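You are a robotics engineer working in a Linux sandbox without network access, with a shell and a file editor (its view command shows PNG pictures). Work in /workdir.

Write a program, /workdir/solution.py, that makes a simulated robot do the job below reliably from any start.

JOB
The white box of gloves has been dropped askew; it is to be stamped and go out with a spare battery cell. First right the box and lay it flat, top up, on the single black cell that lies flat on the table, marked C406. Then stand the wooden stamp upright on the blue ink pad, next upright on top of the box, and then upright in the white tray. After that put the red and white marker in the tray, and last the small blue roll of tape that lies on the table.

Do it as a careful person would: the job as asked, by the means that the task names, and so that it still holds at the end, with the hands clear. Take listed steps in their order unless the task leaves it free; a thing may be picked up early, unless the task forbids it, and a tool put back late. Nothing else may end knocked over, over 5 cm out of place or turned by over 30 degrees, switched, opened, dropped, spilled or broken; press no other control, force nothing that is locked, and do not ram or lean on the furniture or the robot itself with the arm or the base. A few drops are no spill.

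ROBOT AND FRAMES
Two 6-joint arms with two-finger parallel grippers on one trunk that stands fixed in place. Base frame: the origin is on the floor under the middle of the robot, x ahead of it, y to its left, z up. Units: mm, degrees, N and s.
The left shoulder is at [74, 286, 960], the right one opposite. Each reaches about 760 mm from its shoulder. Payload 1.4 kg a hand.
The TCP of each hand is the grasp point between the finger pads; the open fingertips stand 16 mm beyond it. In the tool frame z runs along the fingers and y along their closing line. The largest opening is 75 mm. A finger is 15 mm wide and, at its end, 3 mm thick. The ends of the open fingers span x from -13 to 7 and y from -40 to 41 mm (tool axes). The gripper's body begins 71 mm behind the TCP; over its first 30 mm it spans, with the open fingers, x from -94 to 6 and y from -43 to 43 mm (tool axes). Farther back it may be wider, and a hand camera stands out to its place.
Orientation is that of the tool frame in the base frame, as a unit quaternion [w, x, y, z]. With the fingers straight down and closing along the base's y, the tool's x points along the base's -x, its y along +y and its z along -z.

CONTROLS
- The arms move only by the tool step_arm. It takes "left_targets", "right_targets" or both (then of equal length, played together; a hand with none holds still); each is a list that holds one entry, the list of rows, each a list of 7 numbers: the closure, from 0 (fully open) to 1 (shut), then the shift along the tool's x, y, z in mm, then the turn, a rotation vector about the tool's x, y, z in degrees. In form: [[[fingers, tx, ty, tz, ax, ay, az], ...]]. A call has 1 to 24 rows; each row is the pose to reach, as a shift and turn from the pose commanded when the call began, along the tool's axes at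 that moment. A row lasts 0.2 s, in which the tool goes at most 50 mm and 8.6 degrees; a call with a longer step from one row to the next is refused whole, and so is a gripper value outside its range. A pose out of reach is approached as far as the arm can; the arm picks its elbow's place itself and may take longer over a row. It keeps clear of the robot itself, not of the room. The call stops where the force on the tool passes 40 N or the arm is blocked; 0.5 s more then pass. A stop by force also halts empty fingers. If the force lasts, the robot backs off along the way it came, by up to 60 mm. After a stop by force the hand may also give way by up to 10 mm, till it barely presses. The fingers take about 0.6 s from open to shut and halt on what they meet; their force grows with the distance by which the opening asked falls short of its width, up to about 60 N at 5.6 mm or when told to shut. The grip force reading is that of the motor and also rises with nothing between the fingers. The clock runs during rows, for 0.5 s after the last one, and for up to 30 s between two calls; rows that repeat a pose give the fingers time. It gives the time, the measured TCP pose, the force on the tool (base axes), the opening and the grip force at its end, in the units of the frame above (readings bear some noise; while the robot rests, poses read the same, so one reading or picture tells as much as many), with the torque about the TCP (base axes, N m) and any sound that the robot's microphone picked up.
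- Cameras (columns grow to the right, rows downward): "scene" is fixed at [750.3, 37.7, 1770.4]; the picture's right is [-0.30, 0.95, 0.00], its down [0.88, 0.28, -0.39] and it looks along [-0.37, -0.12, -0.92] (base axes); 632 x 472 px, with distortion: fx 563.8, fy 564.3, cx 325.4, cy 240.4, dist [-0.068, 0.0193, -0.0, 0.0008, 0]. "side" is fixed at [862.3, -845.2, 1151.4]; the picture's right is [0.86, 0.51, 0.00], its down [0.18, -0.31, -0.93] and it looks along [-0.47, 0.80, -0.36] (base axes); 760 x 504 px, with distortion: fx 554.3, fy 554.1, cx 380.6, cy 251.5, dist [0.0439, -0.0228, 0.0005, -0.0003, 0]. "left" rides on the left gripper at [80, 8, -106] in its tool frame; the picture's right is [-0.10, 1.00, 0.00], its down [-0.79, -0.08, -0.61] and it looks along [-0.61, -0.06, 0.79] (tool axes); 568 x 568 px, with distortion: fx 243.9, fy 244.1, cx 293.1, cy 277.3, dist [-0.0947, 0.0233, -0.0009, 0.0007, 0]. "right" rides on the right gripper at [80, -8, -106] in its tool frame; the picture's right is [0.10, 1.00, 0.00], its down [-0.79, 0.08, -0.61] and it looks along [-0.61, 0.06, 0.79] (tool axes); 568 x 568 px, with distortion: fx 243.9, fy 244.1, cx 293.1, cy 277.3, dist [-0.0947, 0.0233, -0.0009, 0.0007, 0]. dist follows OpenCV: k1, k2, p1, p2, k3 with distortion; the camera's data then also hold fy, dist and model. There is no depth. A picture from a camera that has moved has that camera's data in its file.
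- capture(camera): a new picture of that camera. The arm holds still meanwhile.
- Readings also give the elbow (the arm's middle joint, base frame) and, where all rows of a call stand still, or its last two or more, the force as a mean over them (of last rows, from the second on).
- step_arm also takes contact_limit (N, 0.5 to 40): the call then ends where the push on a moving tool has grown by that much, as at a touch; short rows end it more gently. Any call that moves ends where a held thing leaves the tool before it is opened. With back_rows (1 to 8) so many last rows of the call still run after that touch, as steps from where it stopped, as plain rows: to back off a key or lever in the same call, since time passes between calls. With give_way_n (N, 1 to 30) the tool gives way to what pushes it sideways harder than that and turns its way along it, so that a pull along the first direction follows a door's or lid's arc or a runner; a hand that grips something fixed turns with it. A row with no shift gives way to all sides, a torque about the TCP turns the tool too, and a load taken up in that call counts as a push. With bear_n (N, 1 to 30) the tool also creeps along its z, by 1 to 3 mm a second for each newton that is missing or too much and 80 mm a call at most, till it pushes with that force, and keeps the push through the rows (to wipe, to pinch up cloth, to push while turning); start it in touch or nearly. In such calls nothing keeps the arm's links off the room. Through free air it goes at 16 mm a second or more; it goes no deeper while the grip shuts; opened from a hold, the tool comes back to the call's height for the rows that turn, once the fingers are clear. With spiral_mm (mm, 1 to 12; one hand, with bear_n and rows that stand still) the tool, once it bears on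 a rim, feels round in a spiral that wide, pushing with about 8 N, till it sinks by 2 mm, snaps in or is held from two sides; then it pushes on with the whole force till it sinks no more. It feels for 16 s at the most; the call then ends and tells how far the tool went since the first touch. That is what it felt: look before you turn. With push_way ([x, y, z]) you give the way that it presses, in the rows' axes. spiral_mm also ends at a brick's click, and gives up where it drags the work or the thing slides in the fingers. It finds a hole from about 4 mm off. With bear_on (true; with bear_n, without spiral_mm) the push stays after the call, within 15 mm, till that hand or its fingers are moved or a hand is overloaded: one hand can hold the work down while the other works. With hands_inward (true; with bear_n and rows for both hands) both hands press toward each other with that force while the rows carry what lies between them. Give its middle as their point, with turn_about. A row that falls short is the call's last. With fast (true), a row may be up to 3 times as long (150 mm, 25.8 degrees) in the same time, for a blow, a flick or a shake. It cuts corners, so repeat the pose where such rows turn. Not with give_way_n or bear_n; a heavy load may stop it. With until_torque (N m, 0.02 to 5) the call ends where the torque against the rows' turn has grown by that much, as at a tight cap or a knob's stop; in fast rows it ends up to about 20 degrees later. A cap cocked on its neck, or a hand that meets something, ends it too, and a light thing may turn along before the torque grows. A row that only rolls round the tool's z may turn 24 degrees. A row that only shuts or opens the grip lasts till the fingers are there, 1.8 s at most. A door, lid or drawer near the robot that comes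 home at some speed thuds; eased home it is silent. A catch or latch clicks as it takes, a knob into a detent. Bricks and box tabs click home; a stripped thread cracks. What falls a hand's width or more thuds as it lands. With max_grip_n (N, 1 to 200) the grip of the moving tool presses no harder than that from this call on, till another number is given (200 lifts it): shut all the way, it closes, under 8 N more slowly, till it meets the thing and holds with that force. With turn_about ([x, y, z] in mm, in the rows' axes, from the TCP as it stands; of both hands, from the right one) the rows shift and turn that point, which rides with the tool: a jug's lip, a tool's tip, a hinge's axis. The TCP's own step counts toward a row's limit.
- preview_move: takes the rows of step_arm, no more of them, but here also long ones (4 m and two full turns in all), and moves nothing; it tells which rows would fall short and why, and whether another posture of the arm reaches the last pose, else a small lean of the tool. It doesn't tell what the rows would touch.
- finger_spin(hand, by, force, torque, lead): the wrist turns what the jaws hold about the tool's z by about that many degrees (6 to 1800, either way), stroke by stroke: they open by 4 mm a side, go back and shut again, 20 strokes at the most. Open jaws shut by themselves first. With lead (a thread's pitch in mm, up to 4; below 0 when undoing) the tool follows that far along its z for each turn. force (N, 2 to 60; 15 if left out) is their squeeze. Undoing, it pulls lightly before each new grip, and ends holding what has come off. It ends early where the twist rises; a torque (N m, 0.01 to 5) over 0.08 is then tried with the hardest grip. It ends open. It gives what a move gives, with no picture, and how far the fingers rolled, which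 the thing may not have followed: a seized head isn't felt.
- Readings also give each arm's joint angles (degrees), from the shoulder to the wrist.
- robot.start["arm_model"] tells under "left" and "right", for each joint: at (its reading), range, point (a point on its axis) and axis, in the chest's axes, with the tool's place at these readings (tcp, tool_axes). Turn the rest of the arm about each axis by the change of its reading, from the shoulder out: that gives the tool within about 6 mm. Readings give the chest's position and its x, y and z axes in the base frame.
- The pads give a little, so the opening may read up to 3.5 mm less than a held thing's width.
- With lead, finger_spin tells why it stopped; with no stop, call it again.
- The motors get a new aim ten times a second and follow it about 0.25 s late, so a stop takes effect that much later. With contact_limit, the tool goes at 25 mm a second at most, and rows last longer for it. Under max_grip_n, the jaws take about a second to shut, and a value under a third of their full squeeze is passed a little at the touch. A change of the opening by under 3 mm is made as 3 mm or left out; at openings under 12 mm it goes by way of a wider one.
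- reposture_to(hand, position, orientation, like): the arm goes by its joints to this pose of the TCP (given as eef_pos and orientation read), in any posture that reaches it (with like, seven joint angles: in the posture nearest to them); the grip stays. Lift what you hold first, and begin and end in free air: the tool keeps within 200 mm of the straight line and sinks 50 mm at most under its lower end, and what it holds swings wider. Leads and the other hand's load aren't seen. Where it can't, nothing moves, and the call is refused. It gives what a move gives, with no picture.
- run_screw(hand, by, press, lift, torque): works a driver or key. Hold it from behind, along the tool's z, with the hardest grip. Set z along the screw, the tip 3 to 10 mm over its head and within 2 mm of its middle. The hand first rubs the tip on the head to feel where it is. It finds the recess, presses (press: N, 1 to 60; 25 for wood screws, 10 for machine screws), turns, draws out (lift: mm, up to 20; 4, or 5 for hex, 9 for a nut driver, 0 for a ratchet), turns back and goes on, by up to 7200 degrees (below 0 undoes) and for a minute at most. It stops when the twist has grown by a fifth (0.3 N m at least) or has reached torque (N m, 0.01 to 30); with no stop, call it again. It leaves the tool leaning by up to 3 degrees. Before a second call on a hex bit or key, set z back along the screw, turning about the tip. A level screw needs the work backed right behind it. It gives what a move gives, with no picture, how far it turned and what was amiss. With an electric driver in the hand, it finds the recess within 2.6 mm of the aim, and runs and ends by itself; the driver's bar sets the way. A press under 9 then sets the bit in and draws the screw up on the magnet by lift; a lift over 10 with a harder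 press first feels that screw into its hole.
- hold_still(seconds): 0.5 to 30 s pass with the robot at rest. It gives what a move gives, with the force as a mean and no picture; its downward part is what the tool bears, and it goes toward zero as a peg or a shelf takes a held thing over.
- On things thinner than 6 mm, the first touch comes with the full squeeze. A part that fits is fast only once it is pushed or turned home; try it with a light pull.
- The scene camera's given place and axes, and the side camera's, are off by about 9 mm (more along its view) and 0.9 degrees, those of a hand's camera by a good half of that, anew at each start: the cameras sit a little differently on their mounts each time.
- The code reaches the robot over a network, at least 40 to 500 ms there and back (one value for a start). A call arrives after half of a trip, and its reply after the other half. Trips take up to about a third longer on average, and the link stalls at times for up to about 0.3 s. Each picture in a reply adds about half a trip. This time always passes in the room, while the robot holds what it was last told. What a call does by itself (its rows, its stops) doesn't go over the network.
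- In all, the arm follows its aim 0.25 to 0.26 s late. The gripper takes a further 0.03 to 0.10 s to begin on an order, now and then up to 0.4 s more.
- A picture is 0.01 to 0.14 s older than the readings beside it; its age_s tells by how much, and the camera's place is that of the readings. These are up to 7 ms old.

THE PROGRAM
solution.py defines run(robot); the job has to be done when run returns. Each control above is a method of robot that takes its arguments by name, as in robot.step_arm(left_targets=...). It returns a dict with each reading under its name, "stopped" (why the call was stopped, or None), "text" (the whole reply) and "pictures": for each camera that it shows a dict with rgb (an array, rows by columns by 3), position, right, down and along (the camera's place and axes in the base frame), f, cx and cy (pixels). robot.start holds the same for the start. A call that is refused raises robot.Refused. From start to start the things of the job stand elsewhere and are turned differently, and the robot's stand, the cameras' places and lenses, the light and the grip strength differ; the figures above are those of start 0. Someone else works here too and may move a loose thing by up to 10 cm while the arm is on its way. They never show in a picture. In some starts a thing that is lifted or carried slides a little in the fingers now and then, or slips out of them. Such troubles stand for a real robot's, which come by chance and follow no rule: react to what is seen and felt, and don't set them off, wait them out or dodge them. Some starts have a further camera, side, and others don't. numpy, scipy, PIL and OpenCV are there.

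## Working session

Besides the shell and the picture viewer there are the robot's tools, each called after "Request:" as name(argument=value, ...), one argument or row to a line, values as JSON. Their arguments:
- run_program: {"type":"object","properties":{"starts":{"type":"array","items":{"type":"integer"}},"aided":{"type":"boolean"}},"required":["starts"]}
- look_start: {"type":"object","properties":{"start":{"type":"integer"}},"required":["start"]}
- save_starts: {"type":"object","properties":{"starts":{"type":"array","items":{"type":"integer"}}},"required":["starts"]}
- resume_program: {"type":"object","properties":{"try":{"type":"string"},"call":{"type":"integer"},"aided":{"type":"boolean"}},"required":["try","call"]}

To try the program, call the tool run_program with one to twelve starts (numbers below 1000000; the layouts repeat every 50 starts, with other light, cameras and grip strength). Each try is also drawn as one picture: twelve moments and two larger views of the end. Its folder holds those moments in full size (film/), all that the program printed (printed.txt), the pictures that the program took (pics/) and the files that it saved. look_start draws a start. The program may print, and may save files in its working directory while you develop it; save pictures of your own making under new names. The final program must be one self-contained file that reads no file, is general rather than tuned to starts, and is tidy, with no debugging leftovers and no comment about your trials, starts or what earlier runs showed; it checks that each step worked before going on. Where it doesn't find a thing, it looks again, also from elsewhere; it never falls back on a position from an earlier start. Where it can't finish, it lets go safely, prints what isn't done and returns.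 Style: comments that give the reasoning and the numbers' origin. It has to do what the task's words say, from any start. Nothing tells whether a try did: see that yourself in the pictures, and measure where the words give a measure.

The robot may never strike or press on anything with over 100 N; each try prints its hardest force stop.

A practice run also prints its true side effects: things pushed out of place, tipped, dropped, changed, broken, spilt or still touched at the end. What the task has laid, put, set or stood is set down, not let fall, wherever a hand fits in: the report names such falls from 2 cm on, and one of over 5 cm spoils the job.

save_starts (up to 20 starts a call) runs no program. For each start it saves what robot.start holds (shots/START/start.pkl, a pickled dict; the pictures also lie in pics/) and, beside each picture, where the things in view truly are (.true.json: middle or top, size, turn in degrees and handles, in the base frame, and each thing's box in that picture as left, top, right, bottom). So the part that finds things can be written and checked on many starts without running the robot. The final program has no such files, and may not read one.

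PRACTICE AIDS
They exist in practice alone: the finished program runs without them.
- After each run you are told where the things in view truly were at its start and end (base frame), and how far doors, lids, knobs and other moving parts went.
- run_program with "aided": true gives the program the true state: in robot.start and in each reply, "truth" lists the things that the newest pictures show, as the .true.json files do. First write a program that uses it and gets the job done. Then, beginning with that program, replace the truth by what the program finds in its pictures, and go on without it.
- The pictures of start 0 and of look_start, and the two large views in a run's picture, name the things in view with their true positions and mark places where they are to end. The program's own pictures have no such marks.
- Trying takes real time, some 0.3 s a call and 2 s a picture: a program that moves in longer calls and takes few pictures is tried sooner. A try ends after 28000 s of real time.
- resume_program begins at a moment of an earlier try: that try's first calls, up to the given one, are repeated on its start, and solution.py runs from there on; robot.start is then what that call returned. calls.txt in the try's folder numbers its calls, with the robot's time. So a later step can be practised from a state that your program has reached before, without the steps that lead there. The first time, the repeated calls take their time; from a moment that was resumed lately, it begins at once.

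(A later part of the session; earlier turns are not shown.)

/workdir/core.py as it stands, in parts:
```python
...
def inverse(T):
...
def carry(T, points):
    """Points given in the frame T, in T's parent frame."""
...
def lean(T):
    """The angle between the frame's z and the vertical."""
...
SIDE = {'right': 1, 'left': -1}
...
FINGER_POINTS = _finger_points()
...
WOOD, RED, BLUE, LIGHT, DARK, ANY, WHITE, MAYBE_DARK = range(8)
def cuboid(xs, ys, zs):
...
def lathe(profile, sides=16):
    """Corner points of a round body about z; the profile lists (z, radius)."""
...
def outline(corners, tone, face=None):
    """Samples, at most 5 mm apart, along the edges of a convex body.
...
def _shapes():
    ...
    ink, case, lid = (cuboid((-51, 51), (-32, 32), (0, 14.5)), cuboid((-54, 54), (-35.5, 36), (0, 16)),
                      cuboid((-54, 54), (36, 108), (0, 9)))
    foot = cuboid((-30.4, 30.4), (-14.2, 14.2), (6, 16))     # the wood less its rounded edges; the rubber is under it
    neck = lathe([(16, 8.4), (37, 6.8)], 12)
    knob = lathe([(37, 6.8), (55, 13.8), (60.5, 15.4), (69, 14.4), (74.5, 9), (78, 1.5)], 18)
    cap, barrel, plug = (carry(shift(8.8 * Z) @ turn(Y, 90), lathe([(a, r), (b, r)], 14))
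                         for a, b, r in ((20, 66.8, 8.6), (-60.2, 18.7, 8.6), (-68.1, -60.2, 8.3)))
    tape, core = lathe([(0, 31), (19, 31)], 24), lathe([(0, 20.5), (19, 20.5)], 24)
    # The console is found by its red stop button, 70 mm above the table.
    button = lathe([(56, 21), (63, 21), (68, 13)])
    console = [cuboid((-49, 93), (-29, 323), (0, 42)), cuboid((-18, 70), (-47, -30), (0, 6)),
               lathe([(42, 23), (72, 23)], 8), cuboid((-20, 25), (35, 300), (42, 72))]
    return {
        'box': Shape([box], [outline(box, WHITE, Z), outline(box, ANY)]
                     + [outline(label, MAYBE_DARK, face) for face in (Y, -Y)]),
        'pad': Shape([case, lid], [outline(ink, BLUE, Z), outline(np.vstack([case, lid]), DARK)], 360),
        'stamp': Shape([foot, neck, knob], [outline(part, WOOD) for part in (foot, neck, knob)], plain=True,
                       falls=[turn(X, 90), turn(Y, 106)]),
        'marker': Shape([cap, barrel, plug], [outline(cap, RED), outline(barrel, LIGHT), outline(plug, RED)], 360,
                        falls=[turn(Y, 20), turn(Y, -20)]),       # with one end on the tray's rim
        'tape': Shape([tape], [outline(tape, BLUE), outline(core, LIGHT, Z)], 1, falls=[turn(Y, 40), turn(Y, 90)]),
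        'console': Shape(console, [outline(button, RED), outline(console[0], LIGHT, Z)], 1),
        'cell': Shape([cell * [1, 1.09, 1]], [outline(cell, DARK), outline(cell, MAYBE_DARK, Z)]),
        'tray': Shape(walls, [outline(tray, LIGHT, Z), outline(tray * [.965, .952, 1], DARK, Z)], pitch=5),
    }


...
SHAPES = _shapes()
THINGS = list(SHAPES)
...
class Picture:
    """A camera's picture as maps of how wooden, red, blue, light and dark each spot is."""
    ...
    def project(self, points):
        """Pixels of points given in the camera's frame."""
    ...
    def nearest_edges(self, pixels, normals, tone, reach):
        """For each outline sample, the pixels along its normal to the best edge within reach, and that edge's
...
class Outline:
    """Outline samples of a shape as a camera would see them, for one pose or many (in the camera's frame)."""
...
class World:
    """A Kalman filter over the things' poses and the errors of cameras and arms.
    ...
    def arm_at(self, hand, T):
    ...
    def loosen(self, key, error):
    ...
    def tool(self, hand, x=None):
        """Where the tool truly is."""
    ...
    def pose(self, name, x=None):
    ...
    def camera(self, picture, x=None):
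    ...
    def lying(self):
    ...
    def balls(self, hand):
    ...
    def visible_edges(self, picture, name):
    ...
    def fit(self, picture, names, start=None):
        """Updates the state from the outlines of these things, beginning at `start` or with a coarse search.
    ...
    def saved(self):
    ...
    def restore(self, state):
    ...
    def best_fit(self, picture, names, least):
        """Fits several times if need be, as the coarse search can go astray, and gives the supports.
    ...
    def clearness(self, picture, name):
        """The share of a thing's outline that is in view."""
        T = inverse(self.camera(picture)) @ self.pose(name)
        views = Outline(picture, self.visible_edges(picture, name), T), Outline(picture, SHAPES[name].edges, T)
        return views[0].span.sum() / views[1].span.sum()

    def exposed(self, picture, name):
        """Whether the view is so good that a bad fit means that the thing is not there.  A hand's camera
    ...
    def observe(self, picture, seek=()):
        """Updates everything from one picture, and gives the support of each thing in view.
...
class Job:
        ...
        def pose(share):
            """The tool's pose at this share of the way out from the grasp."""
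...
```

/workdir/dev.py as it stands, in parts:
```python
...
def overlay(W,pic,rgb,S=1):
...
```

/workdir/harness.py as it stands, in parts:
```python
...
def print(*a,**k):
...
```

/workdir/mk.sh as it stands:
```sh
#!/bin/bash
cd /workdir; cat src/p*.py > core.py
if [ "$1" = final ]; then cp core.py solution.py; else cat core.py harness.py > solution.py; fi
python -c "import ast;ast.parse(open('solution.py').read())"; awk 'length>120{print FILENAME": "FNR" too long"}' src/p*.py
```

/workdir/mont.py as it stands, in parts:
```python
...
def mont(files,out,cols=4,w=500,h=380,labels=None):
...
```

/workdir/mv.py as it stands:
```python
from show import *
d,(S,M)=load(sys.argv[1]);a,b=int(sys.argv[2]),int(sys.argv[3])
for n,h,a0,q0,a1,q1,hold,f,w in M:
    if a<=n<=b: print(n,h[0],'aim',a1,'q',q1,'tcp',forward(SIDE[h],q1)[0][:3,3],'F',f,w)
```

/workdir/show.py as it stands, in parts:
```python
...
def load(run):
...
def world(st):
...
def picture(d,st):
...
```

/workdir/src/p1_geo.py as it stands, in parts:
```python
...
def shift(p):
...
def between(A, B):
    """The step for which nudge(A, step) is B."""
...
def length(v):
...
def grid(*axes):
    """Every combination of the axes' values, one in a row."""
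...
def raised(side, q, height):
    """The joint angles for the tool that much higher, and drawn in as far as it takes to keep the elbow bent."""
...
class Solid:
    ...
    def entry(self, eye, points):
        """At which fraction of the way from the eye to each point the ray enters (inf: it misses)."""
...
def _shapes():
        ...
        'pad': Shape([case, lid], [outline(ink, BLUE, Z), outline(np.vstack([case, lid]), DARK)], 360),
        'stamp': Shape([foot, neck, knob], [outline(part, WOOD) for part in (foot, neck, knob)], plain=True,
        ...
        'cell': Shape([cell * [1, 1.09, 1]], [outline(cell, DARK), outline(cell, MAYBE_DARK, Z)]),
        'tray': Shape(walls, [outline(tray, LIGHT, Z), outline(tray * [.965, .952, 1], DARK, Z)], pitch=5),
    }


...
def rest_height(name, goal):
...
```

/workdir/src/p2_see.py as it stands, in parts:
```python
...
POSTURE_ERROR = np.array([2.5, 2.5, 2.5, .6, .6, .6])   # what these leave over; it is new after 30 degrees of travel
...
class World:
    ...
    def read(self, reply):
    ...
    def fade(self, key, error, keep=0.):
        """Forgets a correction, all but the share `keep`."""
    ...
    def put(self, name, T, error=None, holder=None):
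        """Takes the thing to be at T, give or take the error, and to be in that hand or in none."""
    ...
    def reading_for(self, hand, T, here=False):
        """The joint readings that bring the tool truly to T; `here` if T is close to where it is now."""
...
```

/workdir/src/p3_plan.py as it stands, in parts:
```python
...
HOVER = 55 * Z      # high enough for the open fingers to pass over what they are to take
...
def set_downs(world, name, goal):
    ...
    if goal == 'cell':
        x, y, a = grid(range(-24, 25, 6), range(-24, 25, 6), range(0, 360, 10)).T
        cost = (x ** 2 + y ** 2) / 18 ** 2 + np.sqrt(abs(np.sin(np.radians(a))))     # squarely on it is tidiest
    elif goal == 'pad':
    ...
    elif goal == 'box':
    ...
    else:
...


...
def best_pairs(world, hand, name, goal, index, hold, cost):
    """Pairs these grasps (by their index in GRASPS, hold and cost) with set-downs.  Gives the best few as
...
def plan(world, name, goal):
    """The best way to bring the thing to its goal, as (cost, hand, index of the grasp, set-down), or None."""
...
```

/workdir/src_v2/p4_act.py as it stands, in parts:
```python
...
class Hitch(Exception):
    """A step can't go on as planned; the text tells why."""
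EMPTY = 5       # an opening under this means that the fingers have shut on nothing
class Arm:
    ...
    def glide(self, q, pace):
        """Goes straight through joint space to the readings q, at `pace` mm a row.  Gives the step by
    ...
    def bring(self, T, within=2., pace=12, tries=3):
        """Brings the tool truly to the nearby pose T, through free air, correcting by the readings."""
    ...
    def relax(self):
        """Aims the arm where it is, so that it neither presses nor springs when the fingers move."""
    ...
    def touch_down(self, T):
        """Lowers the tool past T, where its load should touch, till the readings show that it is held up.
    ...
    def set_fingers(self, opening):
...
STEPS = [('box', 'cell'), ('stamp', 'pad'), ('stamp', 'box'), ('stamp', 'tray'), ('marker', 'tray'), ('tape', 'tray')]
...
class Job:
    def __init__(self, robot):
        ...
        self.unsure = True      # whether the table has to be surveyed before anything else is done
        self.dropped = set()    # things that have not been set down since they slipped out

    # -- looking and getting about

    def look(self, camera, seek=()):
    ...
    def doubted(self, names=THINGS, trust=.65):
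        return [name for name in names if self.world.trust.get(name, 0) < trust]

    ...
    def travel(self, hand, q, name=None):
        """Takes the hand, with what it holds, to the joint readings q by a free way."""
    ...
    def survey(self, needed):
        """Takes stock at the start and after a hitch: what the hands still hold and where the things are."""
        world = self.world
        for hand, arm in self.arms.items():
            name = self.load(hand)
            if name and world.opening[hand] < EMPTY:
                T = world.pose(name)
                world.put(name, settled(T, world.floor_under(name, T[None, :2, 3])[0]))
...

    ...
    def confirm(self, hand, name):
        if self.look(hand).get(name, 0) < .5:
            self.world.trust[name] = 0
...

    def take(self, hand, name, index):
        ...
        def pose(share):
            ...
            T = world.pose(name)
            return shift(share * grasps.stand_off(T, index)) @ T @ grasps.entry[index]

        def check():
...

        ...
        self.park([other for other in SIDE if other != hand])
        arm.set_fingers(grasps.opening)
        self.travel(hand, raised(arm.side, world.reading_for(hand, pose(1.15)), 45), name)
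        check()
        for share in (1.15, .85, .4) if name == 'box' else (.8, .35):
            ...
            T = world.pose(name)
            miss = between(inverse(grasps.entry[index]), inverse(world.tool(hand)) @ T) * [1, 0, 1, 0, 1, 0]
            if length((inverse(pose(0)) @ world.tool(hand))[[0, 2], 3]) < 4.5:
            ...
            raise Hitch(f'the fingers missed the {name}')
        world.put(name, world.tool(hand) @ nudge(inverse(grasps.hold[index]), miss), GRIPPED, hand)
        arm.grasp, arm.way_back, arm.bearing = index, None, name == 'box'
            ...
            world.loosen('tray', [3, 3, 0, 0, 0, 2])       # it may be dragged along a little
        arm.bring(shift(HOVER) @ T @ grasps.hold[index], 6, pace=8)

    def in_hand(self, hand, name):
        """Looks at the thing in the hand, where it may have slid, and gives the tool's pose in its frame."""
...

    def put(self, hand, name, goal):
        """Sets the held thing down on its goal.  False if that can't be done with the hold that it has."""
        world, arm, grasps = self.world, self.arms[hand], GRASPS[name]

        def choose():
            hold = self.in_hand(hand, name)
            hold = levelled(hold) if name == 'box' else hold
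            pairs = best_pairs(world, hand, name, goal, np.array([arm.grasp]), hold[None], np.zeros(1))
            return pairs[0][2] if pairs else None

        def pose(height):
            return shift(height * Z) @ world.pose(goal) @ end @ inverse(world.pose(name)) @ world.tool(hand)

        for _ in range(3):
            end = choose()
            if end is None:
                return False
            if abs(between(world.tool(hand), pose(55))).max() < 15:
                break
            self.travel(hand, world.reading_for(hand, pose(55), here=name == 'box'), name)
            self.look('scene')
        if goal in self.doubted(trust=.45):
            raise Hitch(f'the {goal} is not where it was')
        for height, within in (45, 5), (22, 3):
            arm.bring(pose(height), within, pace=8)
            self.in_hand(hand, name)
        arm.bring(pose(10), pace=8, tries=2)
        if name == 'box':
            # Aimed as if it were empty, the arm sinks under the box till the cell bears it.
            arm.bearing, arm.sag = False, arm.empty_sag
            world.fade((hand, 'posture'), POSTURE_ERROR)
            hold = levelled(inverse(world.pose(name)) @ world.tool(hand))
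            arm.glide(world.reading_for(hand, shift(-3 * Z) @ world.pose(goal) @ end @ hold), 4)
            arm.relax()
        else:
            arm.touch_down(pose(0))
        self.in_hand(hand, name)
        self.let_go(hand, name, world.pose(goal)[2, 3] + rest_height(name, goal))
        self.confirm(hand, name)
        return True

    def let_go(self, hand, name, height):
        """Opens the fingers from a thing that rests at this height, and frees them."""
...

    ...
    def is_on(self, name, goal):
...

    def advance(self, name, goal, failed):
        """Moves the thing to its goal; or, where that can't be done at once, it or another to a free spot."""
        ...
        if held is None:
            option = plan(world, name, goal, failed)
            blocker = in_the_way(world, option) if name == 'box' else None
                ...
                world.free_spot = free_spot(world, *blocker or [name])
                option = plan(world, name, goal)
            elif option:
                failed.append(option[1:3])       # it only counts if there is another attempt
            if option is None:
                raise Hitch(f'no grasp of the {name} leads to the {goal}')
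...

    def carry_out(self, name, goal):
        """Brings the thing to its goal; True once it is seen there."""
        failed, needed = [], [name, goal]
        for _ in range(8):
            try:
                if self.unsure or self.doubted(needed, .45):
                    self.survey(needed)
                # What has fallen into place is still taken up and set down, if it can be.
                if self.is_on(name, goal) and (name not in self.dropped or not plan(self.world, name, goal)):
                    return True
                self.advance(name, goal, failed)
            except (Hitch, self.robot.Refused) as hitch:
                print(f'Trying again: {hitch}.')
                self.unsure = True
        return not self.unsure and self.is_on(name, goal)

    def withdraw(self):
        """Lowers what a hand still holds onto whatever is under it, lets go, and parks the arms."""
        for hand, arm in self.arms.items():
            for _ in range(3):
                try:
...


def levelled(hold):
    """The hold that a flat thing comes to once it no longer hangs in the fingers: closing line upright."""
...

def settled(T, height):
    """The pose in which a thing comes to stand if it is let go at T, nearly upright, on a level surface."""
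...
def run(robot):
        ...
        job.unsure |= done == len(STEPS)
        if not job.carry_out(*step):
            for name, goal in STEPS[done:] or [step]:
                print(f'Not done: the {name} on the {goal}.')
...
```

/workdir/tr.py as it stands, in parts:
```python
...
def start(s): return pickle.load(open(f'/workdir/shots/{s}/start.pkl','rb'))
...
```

```bash
cd /workdir && export OMP_NUM_THREADS=1 OPENBLAS_NUM_THREADS=1; cat > gap.py <<'E'
from show import *
def upd(W):
    W.trust={**dict.fromkeys(THINGS,0.),**W.trust};W.troubles=getattr(W,'troubles',[]);return W
def gaps(W,h,least=12):
    T=W.tool(h);f=FINGER_POINTS+W.opening[h]/2*Y;P=np.vstack([f,f*[1,-1,1]]);C,R=W.balls(h)
    P3=np.vstack([carry(T,P),C]);R=np.r_[np.zeros(len(P)),R];L0=carry(inverse(T),P3)
    g=P3[:,2]-R-720;o=[f'table {g.min():.0f} {L0[g.argmin()]}']
    for n in W.lying():
        L=carry(inverse(W.pose(n)),P3);g=np.min([(L@s.planes[:,:3].T+s.planes[:,3]).max(1) for s in SHAPES[n].solids],0)-R
        if g.min()<least: o.append(f'{n} {g.min():.0f} tool{L0[g.argmin()]} at{L[g.argmin()]}')
    return ' | '.join(o)
if __name__=='__main__':
    d,(S,M)=load(sys.argv[1]);ims=[]
    for n in map(int,sys.argv[2:]):
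        st=[s for s in S if s['n']==n and s['cam']!='plan'][0];W=upd(world(st));pic,rgb=picture(d,st);W.observe(pic,st['seek'])
        print(n,'tcp',W.tool(pic.camera)[:3,3],'tilt %.0f'%(180-lean(W.tool(pic.camera))),gaps(W,pic.camera));ims.append(overlay(W,pic,rgb))
    mont(ims,'v/a.png',min(len(ims),3) if len(ims)!=4 else 2,568,568,sys.argv[2:])
E
python mv.py 024_start27 203 213; python gap.py 024_start19 237 241; python gap.py 024_start27 204 206 211
```

```text
203 l aim [ 22.3  73.1  41.8  19.2 113.9  27.5] q [ 22.   74.2  41.2  20.  113.5  27.3] tcp [687.8  97.4 786.5] F [7.0, -3.1, -1.7] 60.2
205 l aim [ 22.6  72.8  48.4  12.1 114.1  27.8] q [ 22.2  73.5  48.5  12.9 113.6  27.5] tcp [681.1  97.8 762.8] F [7.3, -2.3, -2.0] 60.0
207 l aim [ 23.7  71.5  63.3 -13.3 118.2  23.3] q [ 23.5  72.2  63.1 -12.4 117.5  23.5] tcp [687.4  94.4 750.3] F [6.3, -2.6, -1.2] 60.0
208 l aim [ 23.2  73.3  63.  -13.1 118.3  23.7] q [ 23.2  72.4  62.8 -12.1 117.5  23.6] tcp [688.   96.9 749.2] F [-1.4, 0.4, 1.7] 60.0
209 l aim [ 23.5  76.   61.6 -14.9 118.4  23.6] q [ 23.5  73.1  61.5 -12.1 117.5  22.8] tcp [690.3  93.2 749.2] F [-10.7, 5.2, 11.3] 60.0
210 l aim [ 23.6  73.2  61.6 -12.8 117.8  22.8] q [ 23.6  73.   61.6 -12.2 117.3  22.5] tcp [690.6  91.8 751.2] F [-2.3, 0.4, 1.7] 60.0
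212 l aim [ 23.6  73.2  61.6 -12.8 117.8  22.8] q [ 23.6  72.9  61.6 -12.2 117.3  22.4] tcp [690.6  91.8 751.3] F [4.0, -1.4, 1.5] 75.0
213 l aim [ 23.7  64.   63.1  -5.6 117.6  22.1] q [ 23.5  64.9  63.   -6.  117.2  22.2] tcp [692.   91.4 813.5] F [5.5, -2.2, -2.1] 75.0
237 tcp [645.5  80.1 765.2] tilt 50 table 28 [ 8.  30.8 16.5] | tray 11 tool[  8.   38.9 -18.1] at[83.6  7.3 51. ]
241 tcp [649.9  76.9 749.9] tilt 57 table -0 [  87.9    7.9 -116.7] | tray 7 tool[  8.   51.4 -46.9] at[88.4 30.  47.1]
204 tcp [689.6 103.2 789.9] tilt 50 table 53 [ 8.  30.6 16.5]
206 tcp [683.1 103.7 766.9] tilt 51 table 30 [ 8.  30.5 16.5]
211 tcp [691.7  98.2 756.5] tilt 63 table -8 [  87.8    7.9 -116. ] | tray 10 tool[  8.   51.1 -46.9] at[85.  31.4 49.7]
```

View /workdir/v/a.png

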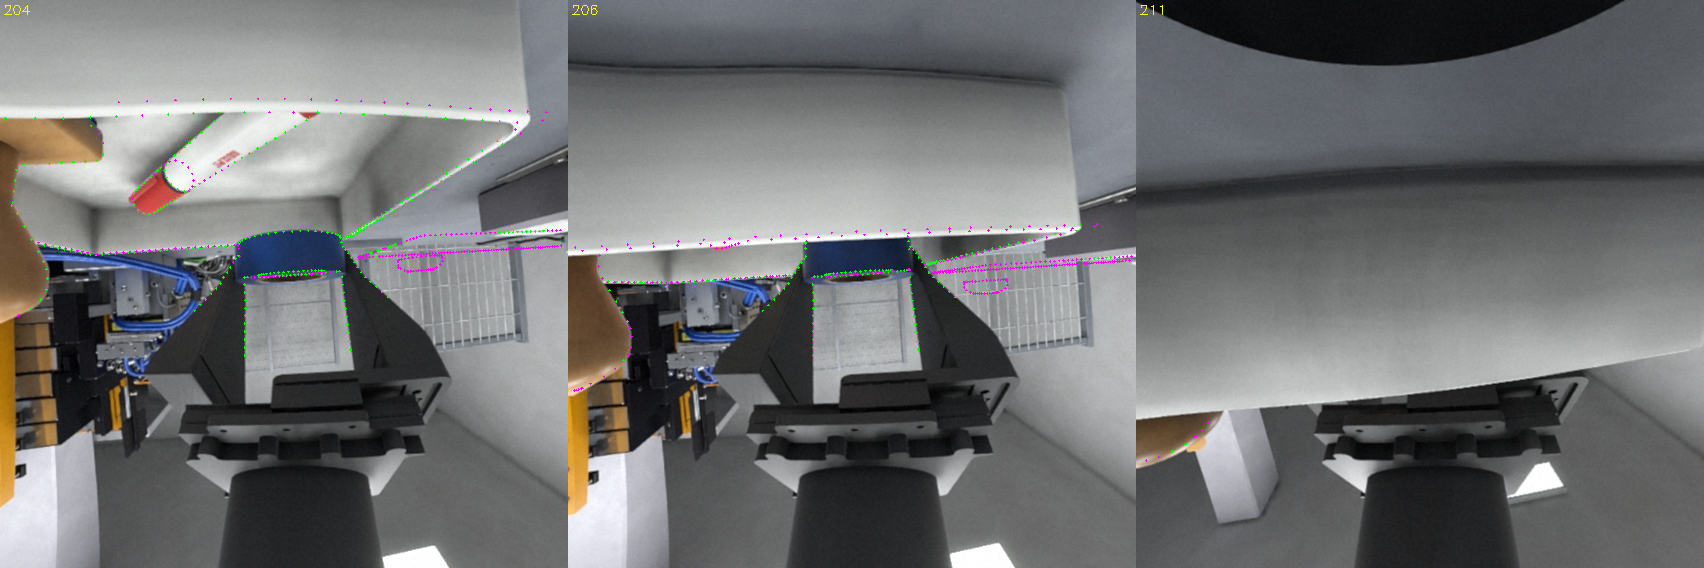

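```bash
cd /workdir && export OMP_NUM_THREADS=1 OPENBLAS_NUM_THREADS=1; cat > t25.py <<'E'
from gap import *
import core
tray=cuboid((-100,100),(-75,75),(0,40));base=SHAPES['tray'].edges.copy()
sil=outline(tray,ANY);low=sil[sil[:,2]<39]
inner=outline(tray*[.965,.952,1],DARK,Z);outer=outline(tray,LIGHT,Z);anyo=outline(tray,ANY,Z)
mb=inner.copy();mb[:,15]=MAYBE_DARK
sl=outline(tray,LIGHT)
V={'base':base,'+low':np.vstack([base,low]),'maybe':np.vstack([outer,mb]),'maybe+low':np.vstack([outer,mb,low]),'sil+maybe':np.vstack([sil,mb]),'silL+maybe':np.vstack([sl,mb])}
res={k:[] for k in V};err={k:[] for k in V}
for run in sys.argv[1:]:
    d,(S,M)=load(run)
    for st in [s for s in S if s['cam']!='plan' and s['n']>10][::2]:
        W=upd(world(st))
        if 'tray' not in W.anchor or 'tray' not in st['truth']: continue
        pic,rgb=picture(d,st)
        if pic.camera in SIDE: W.arm_at(pic.camera,pic.given@inverse(W.mount[pic.camera]));W.best_fit(pic,[(pic.camera,-1),(pic.camera,1)],.5)
        SHAPES['tray'].edges=base
        if not W.exposed(pic,'tray'): continue
        sv=W.saved();o=[]
        for k,E in V.items():
            SHAPES['tray'].edges=E;W.restore(sv);s=W.best_fit(pic,W.lying(),.0).get('tray',0);res[k].append(s);o.append(int(s*100))
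        print(run,st['n'],pic.camera,'h %.0f'%(W.camera(pic)[2,3]-760),o,flush=True)
for k in V: print(k,np.percentile(res[k],[0,10,25,50,75])*100)
E
(timeout 500 python t25.py 024_start27 024_start19 > o1.txt 2>&1 &); sleep 3; timeout 500 python t25.py 024_start20 024_start18 > o2.txt 2>&1; sleep 20; cat o1.txt o2.txt
```

```text
024_start27 37 right h 101 [67, 68, 85, 79, 86, 79]
024_start27 70 scene h 1131 [95, 95, 100, 100, 96, 100]
024_start27 133 scene h 1130 [94, 94, 99, 99, 96, 99]
024_start27 136 right h 55 [64, 62, 89, 84, 87, 90]
024_start27 142 right h 5 [52, 56, 87, 80, 79, 82]
024_start27 151 left h 94 [55, 56, 80, 74, 89, 59]
024_start27 158 left h 5 [48, 58, 63, 70, 91, 54]
024_start27 165 left h 43 [41, 52, 58, 66, 87, 56]
024_start27 170 left h 40 [45, 45, 66, 63, 73, 80]
024_start27 175 left h 13 [67, 55, 89, 66, 66, 88]
024_start27 182 left h 47 [51, 48, 67, 62, 67, 84]
024_start27 201 scene h 1129 [91, 91, 94, 94, 89, 94]
/workdir/core.py:765: RuntimeWarning: invalid value encountered in scalar divide
  return views[0].span.sum() / views[1].span.sum()
024_start27 217 scene h 1128 [98, 98, 99, 99, 94, 99]
024_start19 38 right h 107 [69, 73, 89, 86, 95, 94]
024_start19 73 scene h 1047 [99, 98, 100, 98, 97, 99]
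024_start19 130 scene h 1047 [99, 98, 100, 98, 97, 99]
024_start19 164 scene h 1046 [99, 99, 100, 99, 97, 99]
024_start20 69 scene h 1067 [98, 98, 100, 99, 99, 99]
024_start20 130 scene h 1067 [98, 98, 98, 98, 98, 98]
024_start20 151 left h 104 [83, 75, 98, 85, 87, 63]
024_start20 155 left h 18 [52, 54, 71, 67, 87, 52]
024_start20 161 left h 52 [81, 76, 97, 87, 92, 63]
024_start20 165 left h 61 [62, 65, 66, 76, 94, 90]
024_start20 170 left h 27 [65, 63, 75, 75, 78, 86]
024_start20 195 scene h 1066 [93, 92, 95, 93, 86, 95]
024_start20 210 scene h 1066 [99, 99, 100, 99, 98, 99]
024_start18 38 right h 88 [76, 71, 88, 74, 77, 71]
024_start18 73 scene h 1049 [91, 80, 100, 86, 83, 83]
024_start18 132 scene h 1050 [93, 79, 100, 83, 81, 80]
024_start18 135 right h 98 [67, 68, 85, 87, 91, 88]
024_start18 141 right h 54 [65, 64, 84, 80, 86, 81]
024_start18 167 left h 93 [68, 62, 97, 82, 80, 79]
024_start18 171 left h 60 [63, 59, 90, 77, 77, 74]
024_start18 178 left h 101 [76, 66, 98, 85, 83, 84]
024_start18 197 scene h 1049 [94, 80, 99, 83, 79, 82]
024_start18 200 left h 141 [81, 73, 95, 87, 81, 81]
024_start18 206 left h 99 [57, 54, 91, 78, 63, 63]
024_start18 212 scene h 1049 [98, 85, 100, 86, 82, 84]
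base [52.3 62.5 65.7 81.1 93.9]
+low [54.  59.6 64.4 73.8 80.1]
maybe [66.9 75.1 88.6 97.5 99.1]
maybe+low [67.1 75.9 78.8 85.2 87.8]
sil+maybe [63.6 77.5 80.6 83.9 91.2]
silL+maybe [52.4 63.1 74.9 82.2 88.2]
```

```bash
cd /workdir && cat > rep.py <<'E'
def rep(p,a,b,n=1):
    p={1:'src/p1_geo.py',2:'src/p2_see.py',3:'src/p3_plan.py',4:'src/p4_act.py'}.get(p,p)
    s=open(p).read();assert s.count(a)>=1,(p,a);assert n!=1 or s.count(a)==1,(p,a,s.count(a));open(p,'w').write(s.replace(a,b))
def span(p,a,b,new):
    p={1:'src/p1_geo.py',2:'src/p2_see.py',3:'src/p3_plan.py',4:'src/p4_act.py'}.get(p,p)
    s=open(p).read();i=s.index(a);j=s.index(b,i) if b else len(s);open(p,'w').write(s[:i]+new+s[j:])
E
python - <<'E'
from rep import *
rep(1,"outline(tray * [.965, .952, 1], DARK, Z)","outline(tray * [.965, .952, 1], MAYBE_DARK, Z)")
rep(2,"views[0].span.sum() / views[1].span.sum()","views[0].span.sum() / max(views[1].span.sum(), 1)")
rep(3,'''        x, y, a = grid(range(-24, 25, 6), range(-24, 25, 6), range(0, 360, 10)).T
''','''        spots = grid(range(-24, 25, 6), range(-24, 25, 6), range(0, 360, 10))
        x, y, a = spots[length(spots[:, :2]) < 27].T
''')
rep(4,"self.world.trust.get(name, 0) < trust","self.world.trust[name] < trust")
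rep(4,'''        self.dropped = set()    # things that have not been set down since they slipped out
''','''        self.dropped = set()    # things that have not been set down since they slipped out
        self.attempt = None     # (hand, tool pose) of the grasp or set-down that is under way
''')
rep(4,'''        world = self.world
        for hand, arm in self.arms.items():
            name = self.load(hand)
            if name and world.opening[hand] < EMPTY:''','''        world = self.world
        world.read(self.robot.hold_still(seconds=.6))       # fingers that have lost something shut in this time
        for hand, arm in self.arms.items():
            name = self.load(hand)
            if name and world.opening[hand] < EMPTY:''')
rep(4,".get(name, 0) < .5:",".get(name, 0) < .4:")
rep(4,"@ T @ grasps.entry[index]\n","@ T @ grasps.hold[index]\n")
rep(4,'''        arm.set_fingers(grasps.opening)
        self.travel(hand, raised(arm.side, world.reading_for(hand, pose(1.15)), 45), name)
''','''        self.attempt = hand, planned
        self.travel(hand, raised(arm.side, world.reading_for(hand, pose(1.15)), 45), name)
        arm.set_fingers(grasps.opening)
''')
rep(4,"inverse(grasps.entry[index])","inverse(grasps.hold[index])")
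span(4,'    def put(self, hand, name, goal):','    def let_go(','''    def put(self, hand, name, goal):
        """Sets the held thing down on its goal.  False if that can't be done with the hold that it has."""
        world, arm = self.world, self.arms[hand]

        def pose(height):
            return shift(height * Z) @ world.pose(goal) @ end @ hold

        for _ in range(3):
            hold = self.in_hand(hand, name)
            pairs = best_pairs(world, hand, name, goal, np.array([arm.grasp]), hold[None], np.zeros(1))
            if not pairs:
                return False
            end = pairs[0][2]
            if abs(between(world.tool(hand), pose(55))).max() < 15:
                break
            self.travel(hand, world.reading_for(hand, pose(55), here=name == 'box'), name)
            self.look('scene')
        if goal != 'free spot' and self.doubted([goal], .45):
            raise Hitch(f'the {goal} is not where it was')
        self.attempt = hand, pose(0)
        for height, within in (45, 5), (22, 3):
            arm.bring(pose(height), within, pace=8)
            seen = self.in_hand(hand, name)
            if name == 'box':       # low down, the tray's wall may hide too much of a small thing
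                hold = seen
        arm.bring(pose(10), pace=8, tries=2)
        if name == 'box':
            # Aimed as if it were empty, the arm sinks under the box till the cell bears it.
            arm.bearing, arm.sag = False, arm.empty_sag
            world.fade((hand, 'posture'), POSTURE_ERROR)
            arm.glide(world.reading_for(hand, pose(-3)), 4)
            arm.relax()
        else:
            arm.touch_down(pose(0))
        self.in_hand(hand, name)
        # A good landing is within 4 mm of the expected height.
        if abs(between(pose(0), world.tool(hand))[2]) > 8:
            raise Hitch(f'the {name} has not come to rest on the {goal}')
        self.let_go(hand, name, world.pose(goal)[2, 3] + rest_height(name, goal))
        self.confirm(hand, name)
        return True

''')
rep(4,"    def advance(self, name, goal, failed):","    def advance(self, name, goal):")
rep(4,"option = plan(world, name, goal, failed)","option = plan(world, name, goal)")
rep(4,'''            elif option:
                failed.append(option[1:3])       # it only counts if there is another attempt
''','')
span(4,'    def carry_out(','    def withdraw(','''    def carry_out(self, name, goal):
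        """Brings the thing to its goal; True once it is seen there."""
        needed = [name, goal] + ['tray'] * (name == 'box')      # the fingers have to pass close by the tray
        for _ in range(9):
            try:
                self.attempt = None
                if self.unsure or self.doubted(needed, .45):
                    self.survey(needed)
                # What has fallen into place is still taken up and set down, if it can be.
                if self.is_on(name, goal) and (name not in self.dropped or not plan(self.world, name, goal)):
                    return True
                self.advance(name, goal)
            except (Hitch, self.robot.Refused) as hitch:
                print(f'Trying again: {hitch}.')
                self.unsure = True
                if self.attempt:
                    self.world.troubles.append(self.attempt)
        return not self.unsure and self.is_on(name, goal)

''')
span(4,'def levelled(','def settled(','')
rep(4,'''        arm.bring(shift(HOVER) @ T @ grasps.hold[index], 6, pace=8)
''','''        arm.bring(shift(HOVER) @ T @ grasps.hold[index], 6, pace=8)
        self.attempt = None
''')
rep(4,'''        if not job.carry_out(*step):
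''','''        # The box has to lie on the cell before any later step begins.
        if not (job.carry_out(*STEPS[0]) and job.carry_out(*step)):
''')
E
./mk.sh; export OMP_NUM_THREADS=1 OPENBLAS_NUM_THREADS=1; (python t2.py $(seq 0 19) > o1.txt 2>&1 &) ; sleep 2; timeout 550 python t2.py $(seq 20 39) > o2.txt 2>&1; sleep 15; cat o1.txt o2.txt
```

```text
0 5s box 74|pad 78|sta 58|mar 72|tap 80|con 33|cel 70|tra 56
1 4s box 77|pad 80|sta 56|mar 80|tap 80|con -----|cel 70|tra 53
2 5s box 74|pad 80|sta 58|mar 75|tap 80|con 43|cel 76|tra 54
3 5s box 80|pad 80|sta 55|mar 77|tap 80|con 23|cel 71|tra 41
4 6s box 80|pad 79|sta 53|mar 56 !42|tap 80|con 60|cel 73|tra 53
5 4s box 80|pad 66|sta 55|mar 80|tap 80|con 58|cel 75|tra 43
6 4s box 72|pad 80|sta 57|mar 80|tap 80|con 57|cel 80|tra 38
7 4s box 80|pad 80|sta 55|mar 76|tap 80|con 51|cel 76|tra 39
8 3s box 77|pad 76|sta 59|mar 76|tap 80|con -----|cel 80|tra 56
9 4s box 80|pad 77|sta 57|mar 54 !41|tap 80|con 38|cel 70|tra 51
10 4s box 80|pad 80|sta 55|mar 76|tap 80|con 40|cel 72|tra 48
11 4s box 80|pad 74|sta 56|mar 80|tap 80|con -----|cel 62|tra 52
12 3s box 80|pad 80|sta 57|mar 80|tap 80|con 64|cel 76|tra 51
13 3s box 80|pad 80|sta 55|mar 80|tap 80|con -----|cel 77|tra 54
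14 3s box 80|pad 80|sta 56|mar 80|tap 80|con -----|cel 79|tra 54
15 3s box 80|pad 80|sta 55|mar 79|tap 80|con -----|cel 80|tra 52
16 4s box 80|pad 80|sta 62|mar 80|tap 80|con 61|cel 76|tra 38
17 3s box 78|pad 80|sta 56|mar 80|tap 80|con 31|cel 69|tra 55
18 3s box 73|pad 80|sta 59|mar 78|tap 80|con 28|cel 72|tra 56
19 4s box 80|pad 80|sta 56|mar 73|tap 80|con 38|cel 76|tra 48
20 6s box 80|pad 80|sta 58|mar 76|tap 80|con 24|cel 80|tra 57
21 5s box 75|pad 80|sta 59|mar 80|tap 80|con 48|cel 80|tra 48
22 4s box 80|pad 38 !29 a93|sta 58|mar 80|tap 80|con 28|cel 77|tra 51
23 4s box 71|pad 80|sta 56|mar 76|tap 80|con 64|cel 75|tra 42
24 5s box 78|pad 80|sta 59|mar 79|tap 73|con 35|cel 72|tra 55
25 5s box 74|pad 79|sta 54|mar 72|tap 80|con 58|cel 74|tra 47
26 4s box 80|pad 75|sta 56|mar 71|tap 80|con 40|cel 80|tra 48
27 3s box 80|pad 80|sta 57|mar 80|tap 80|con 53|cel 73|tra 51
28 4s box 74|pad 75|sta 57|mar 40 !40|tap 80|con 54|cel 79|tra 38
29 4s box 77|pad 80|sta 56|mar 79|tap 80|con 14|cel 70|tra 57
30 4s box 80|pad 80|sta 60|mar 72|tap 80|con 63|cel 51 !315 a76|tra 38
31 4s box 80|pad 76|sta 55|mar 76|tap 80|con 35|cel 78|tra 48
32 3s box 78|pad 79|sta 57|mar 74|tap 80|con 22|cel 80|tra 47
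33 4s box 77|pad 80|sta 58|mar 74|tap 80|con -----|cel 77|tra 55
34 4s box 63|pad 79|sta 61|mar 55|tap 80|con -----|cel 80|tra 58
35 4s box 80|pad 80|sta 59|mar 74|tap 80|con 33|cel 77|tra 55
36 3s box 80|pad 80|sta 54|mar 79|tap 80|con 27|cel 77|tra 56
37 3s box 80|pad 80|sta 57|mar 79|tap 80|con 41|cel 79|tra 55
38 3s box 80|pad 80|sta 59|mar 80|tap 80|con -----|cel 65|tra 56
39 3s box 80|pad 80|sta 56|mar 80|tap 80|con 61|cel 80|tra 52
```

```bash
cd /workdir && python - <<'E'
from rep import *
rep(1,"    # The console is found by its red stop button, 70 mm above the table.\n","    # The console is found by its red stop button and the end of the panel around it; the rest is seldom in view.\n")
rep(1,'''    return {
        'box\'''','''    panel = outline(console[0], LIGHT, Z)
    return {
        'box\'''')
rep(1,"outline(console[0], LIGHT, Z)], 1)","panel[panel[:, 1] < 60]], 1)")
rep(2,'''        """The share of a thing's outline that is in view."""
        T = inverse(self.camera(picture)) @ self.pose(name)
        views = Outline(picture, self.visible_edges(picture, name), T), Outline(picture, SHAPES[name].edges, T)
        return views[0].span.sum() / max(views[1].span.sum(), 1)
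''','''        """The share of a thing's outline that is in view; a plain thing always hides a third of it itself."""
        T, shape = inverse(self.camera(picture)) @ self.pose(name), SHAPES[name]
        seen, whole = (Outline(picture, rows, T).span.sum() for rows in (self.visible_edges(picture, name), shape.edges))
        return seen / max(whole, 1) * (1.5 if shape.plain else 1)
''')
rep(2,'''        seen, whole = (Outline(picture, rows, T).span.sum() for rows in (self.visible_edges(picture, name), shape.edges))
        return seen / max(whole, 1) * (1.5 if shape.plain else 1)
''','''        seen, whole = (Outline(picture, rows, T).span for rows in (self.visible_edges(picture, name), shape.edges))
        return seen.sum() / max(whole.sum(), 1) * (1.5 if shape.plain else 1)
''')
E
./mk.sh; export OMP_NUM_THREADS=1 OPENBLAS_NUM_THREADS=1; (python t2.py $(seq 0 19) > o1.txt 2>&1 &) ; sleep 2; timeout 550 python t2.py $(seq 20 39) > o2.txt 2>&1; sleep 15; cat o1.txt o2.txt | cut -d'|' -f3,6,8 | paste - - - -
```

```text
sta 80|con 55|tra 56	sta 80|con -----|tra 53	sta 80|con 61|tra 54	sta 80|con 39|tra 41
sta 76|con 64|tra 53	sta 80|con 64|tra 43	sta 80|con 65|tra 38	sta 80|con 62|tra 40
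sta 80|con -----|tra 56	sta 80|con 64|tra 51	sta 80|con 64|tra 48	sta 80|con -----|tra 52
sta 80|con 66|tra 51	sta 80|con -----|tra 54	sta 80|con -----|tra 54	sta 78|con 32|tra 52
sta 80|con 64|tra 37	sta 80|con 51|tra 55	sta 79|con 46|tra 56	sta 80|con 64|tra 48
sta 80|con 60|tra 57	sta 80|con 62|tra 48	sta 80|con 63|tra 51	sta 80|con 64|tra 42
sta 80|con 56|tra 55	sta 79|con 65|tra 47	sta 80|con 58|tra 48	sta 80|con 63|tra 51
sta 80|con 64|tra 37	sta 80|con 33|tra 57	sta 80|con 63|tra 38	sta 80|con 58|tra 48
sta 80|con 51|tra 47	sta 80|con -----|tra 55	sta 79|con -----|tra 58	sta 80|con 64|tra 55
sta 80|con 62|tra 56	sta 80|con 64|tra 55	sta 80|con -----|tra 56	sta 80|con 66|tra 52
```

```bash
cd /workdir && export OMP_NUM_THREADS=1 OPENBLAS_NUM_THREADS=1; cat > t26.py <<'E'
from gap import *
ims=[]
for s in (4,30,26):
    st=tr.start(s);W=World(st);pic=Picture('scene',st['pictures']['scene']);W.observe(pic,THINGS)
    c=pic.project(carry(inverse(W.camera(pic))@W.pose('console'),np.array([[10,0,60.]])))[0]
    im=overlay(W,pic,st['pictures']['scene']['rgb'],5);u,v=(c*5).astype(int);im=np.pad(im,((250,250),(250,250),(0,0)));ims.append(im[v:v+500,u:u+500])
for run in ('024_start27','024_start19','024_start20'):
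    d,(S,M)=load(run);best=None
    for st in [s for s in S if s['cam']=='left' and s['n']<20]:
        W=upd(world(st));pic,rgb=picture(d,st);W.anchor.pop('console',0);W.trust['console']=0;sup=W.observe(pic,['console']);print(run,st['n'],sup.get('console'))
        if 'console' in sup: best=(W,pic,rgb)
    if best:
        W,pic,rgb=best;c=pic.project(carry(inverse(W.camera(pic))@W.pose('console'),np.array([[10,0,60.]])))[0]
        im=overlay(W,pic,rgb,3);u,v=(c*3).astype(int);im=np.pad(im,((250,250),(250,250),(0,0)));ims.append(im[v:v+500,u:u+500])
mont(ims,'v/a.png',3,500,500,list(range(len(ims))))
E
python t26.py
```

```text
024_start27 13 0.6808574859625762
024_start27 15 None
024_start27 17 None
024_start19 13 0.6926844623337306
024_start19 15 None
024_start19 17 0.6724189374163425
024_start20 13 0.6978461354031092
024_start20 15 None
024_start20 17 0.6810588580529369
```

View /workdir/v/a.png

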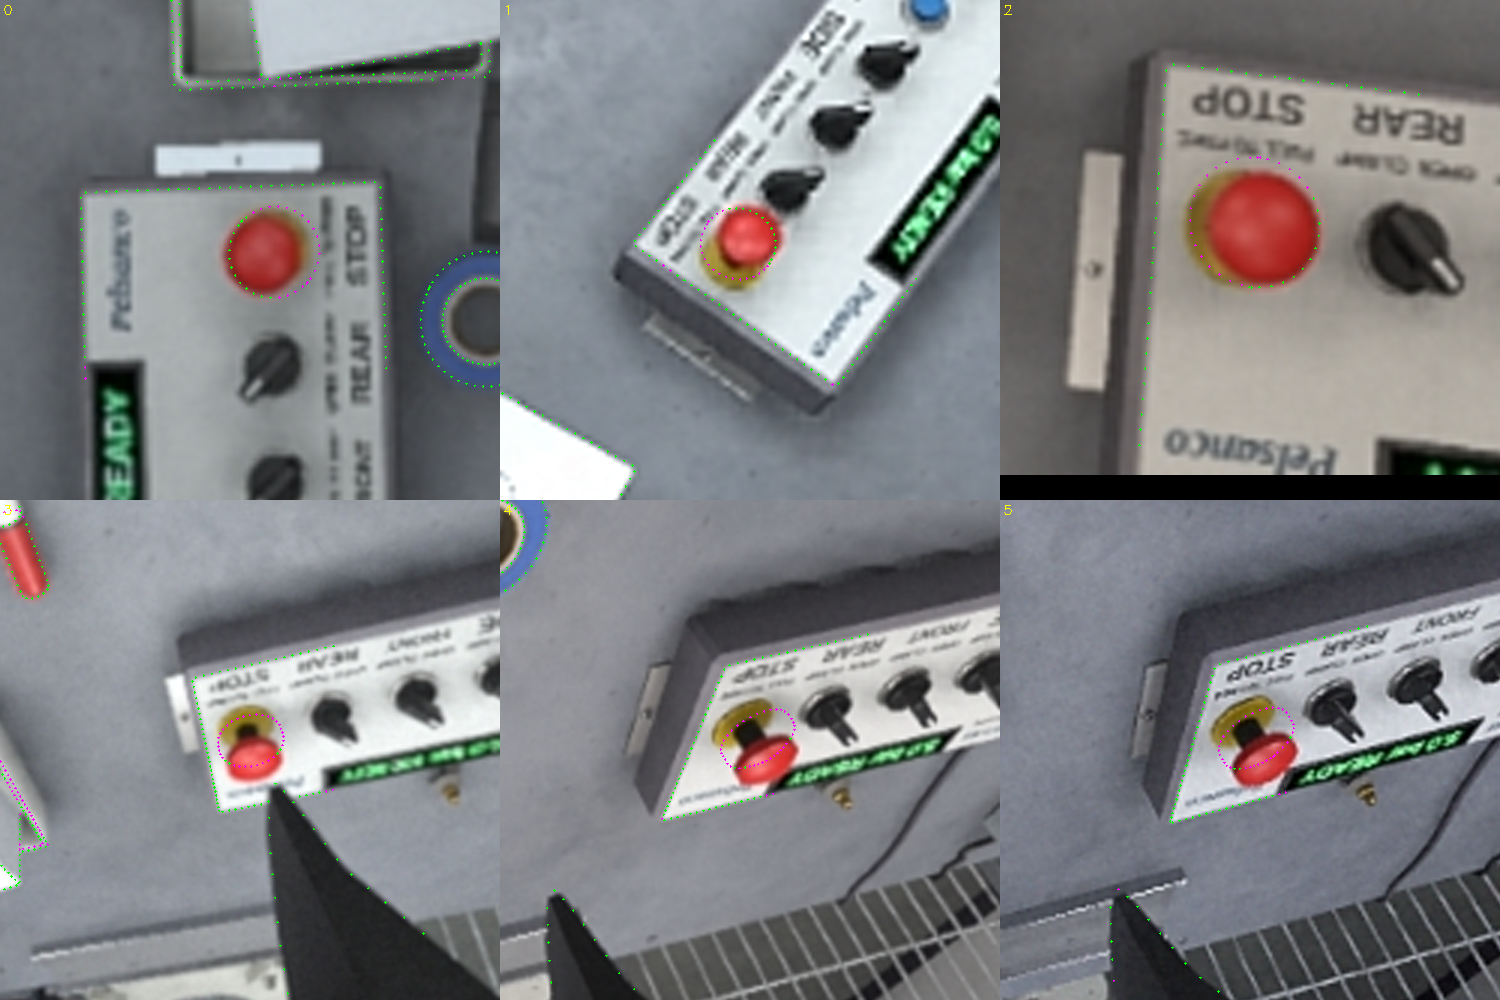

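```bash
cd /workdir && export OMP_NUM_THREADS=1 OPENBLAS_NUM_THREADS=1; cat > t27.py <<'E'
from gap import *
C=[]
for s in (4,30,26,12,21):
    st=tr.start(s);W=World(st);pic=Picture('scene',st['pictures']['scene']);W.observe(pic,THINGS);C.append((W,pic))
for run in ('024_start27','024_start19','024_start20','024_start18'):
    d,(S,M)=load(run)
    for st in [s for s in S if s['cam']=='left' and s['n']<20]:
        W=upd(world(st));pic,rgb=picture(d,st);W.anchor.pop('console',0);W.trust['console']=0;sup=W.observe(pic,['console'])
        if 'console' in sup: C.append((W,pic))
def score(p):
    z0,z1,z2,r0,r1,r2,dx,dy,x0,x1,y0=p
    panel=outline(cuboid((x0,x1),(y0,323),(0,42)),LIGHT,Z)
    SHAPES['console'].edges=np.vstack([outline(lathe([(z0,r0),(z1,r1),(z2,r2)])+[dx,dy,0],RED),panel[panel[:,1]<60]]);o=[];e=[]
    for W,pic in C:
        sv=W.saved();W.loosen('console',[4,4,0,0,0,1]);o.append(W.fit(pic,['console'],W.x).get('console',0))
        E=W.visible_edges(pic,'console');v=Outline(pic,E,inverse(W.camera(pic))@W.pose('console'));of,c=pic.nearest_edges(v.pixels,v.normals,v.tone,5)
        e.append(np.average(np.where(c>0,np.minimum(abs(of),3),3),weights=v.span));W.restore(sv)
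    return np.mean(e),o
p=np.array([66,70,75,19,19,11,0,0,-49,93,-29.]);best,o=score(p);print(best,np.array(o)*100)
for step in (2,2,1,1):
    for k in (0,1,2,3,4,5,8,9,10):
        for sg in (1,-1):
            q=p.copy();q[k]+=sg*step
            if not q[0]<q[1]<q[2]: continue
            b,o2=score(q)
            if b<best: p,best,o=q,b,o2;break
    print(p,best,np.array(o)*100,flush=True)
E
timeout 550 python t27.py
```

```text
Traceback (most recent call last):
  File "/workdir/t27.py", line 19, in <module>
    p=np.array([66,70,75,19,19,11,0,0,-49,93,-29.]);best,o=score(p);print(best,np.array(o)*100)
                                                           ~~~~~^^^
  File "/workdir/t27.py", line 15, in score
    sv=W.saved();W.loosen('console',[4,4,0,0,0,1]);o.append(W.fit(pic,['console'],W.x).get('console',0))
                                                            ^^^^^^^^^^^^^^^^^^^^^^^^^^^^^^
AttributeError: 'tuple' object has no attribute 'get'
```

```bash
cd /workdir && export OMP_NUM_THREADS=1 OPENBLAS_NUM_THREADS=1; sed -i "s/W.x).get('console'/W.x)[0].get('console'/" t27.py; timeout 550 python t27.py
```

```text
0.7855981570069739 [85.7 89.7 85.3 88.8 83.7 72.3 75.6 73.5 76.1 72.  74.1 73.5]
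[ 68.  72.  77.  17.  17.  13.   0.   0. -49.  91. -29.] 0.5410913631522408 [ 92.9  95.  100.   97.7  95.4  88.4  87.1  85.3  90.9  87.   85.4  85.4]
[ 70.  74.  79.  15.  17.  15.   0.   0. -51.  89. -29.] 0.4018941343640123 [ 97.7  96.3 100.   97.7  96.6  96.6  96.   94.3  98.2  94.2  95.3  94.4]
[ 69.  74.  78.  16.  17.  15.   0.   0. -51.  90. -29.] 0.33399887466049516 [ 97.7  97.6 100.  100.   96.6  97.5  97.1  97.2 100.   97.8  97.8  95.1]
[ 69.  75.  78.  16.  17.  15.   0.   0. -51.  90. -29.] 0.33220059569806787 [ 97.7  97.6 100.   98.8  96.6  97.5  97.1  96.3 100.   97.8  97.8  95.2]
```

```bash
cd /workdir && python - <<'E'
from rep import *
span(1,"    button = lathe(","    return {",'''    button, panel = lathe([(69, 16), (75, 17), (78, 15)]), outline(cuboid((-51, 90), (-29, 319), (0, 42)), LIGHT, Z)
    console = [cuboid((-54, 93), (-33, 323), (0, 42)), cuboid((-18, 70), (-47, -33), (0, 6)),
               lathe([(42, 21), (79, 21)], 8), cuboid((-20, 25), (35, 300), (42, 72))]
''')
E
./mk.sh; export OMP_NUM_THREADS=1 OPENBLAS_NUM_THREADS=1; python t2.py 0 3 18 29 15
```

```text
0 4s box 74|pad 78|sta 80|mar 71|tap 80|con 72|cel 70|tra 56
3 4s box 80|pad 80|sta 80|mar 78|tap 80|con 51|cel 71|tra 41
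18 4s box 73|pad 80|sta 79|mar 78|tap 80|con 72|cel 72|tra 56
29 4s box 77|pad 80|sta 80|mar 79|tap 80|con 45|cel 70|tra 57
15 4s box 80|pad 80|sta 78|mar 79|tap 80|con 37|cel 80|tra 52
```

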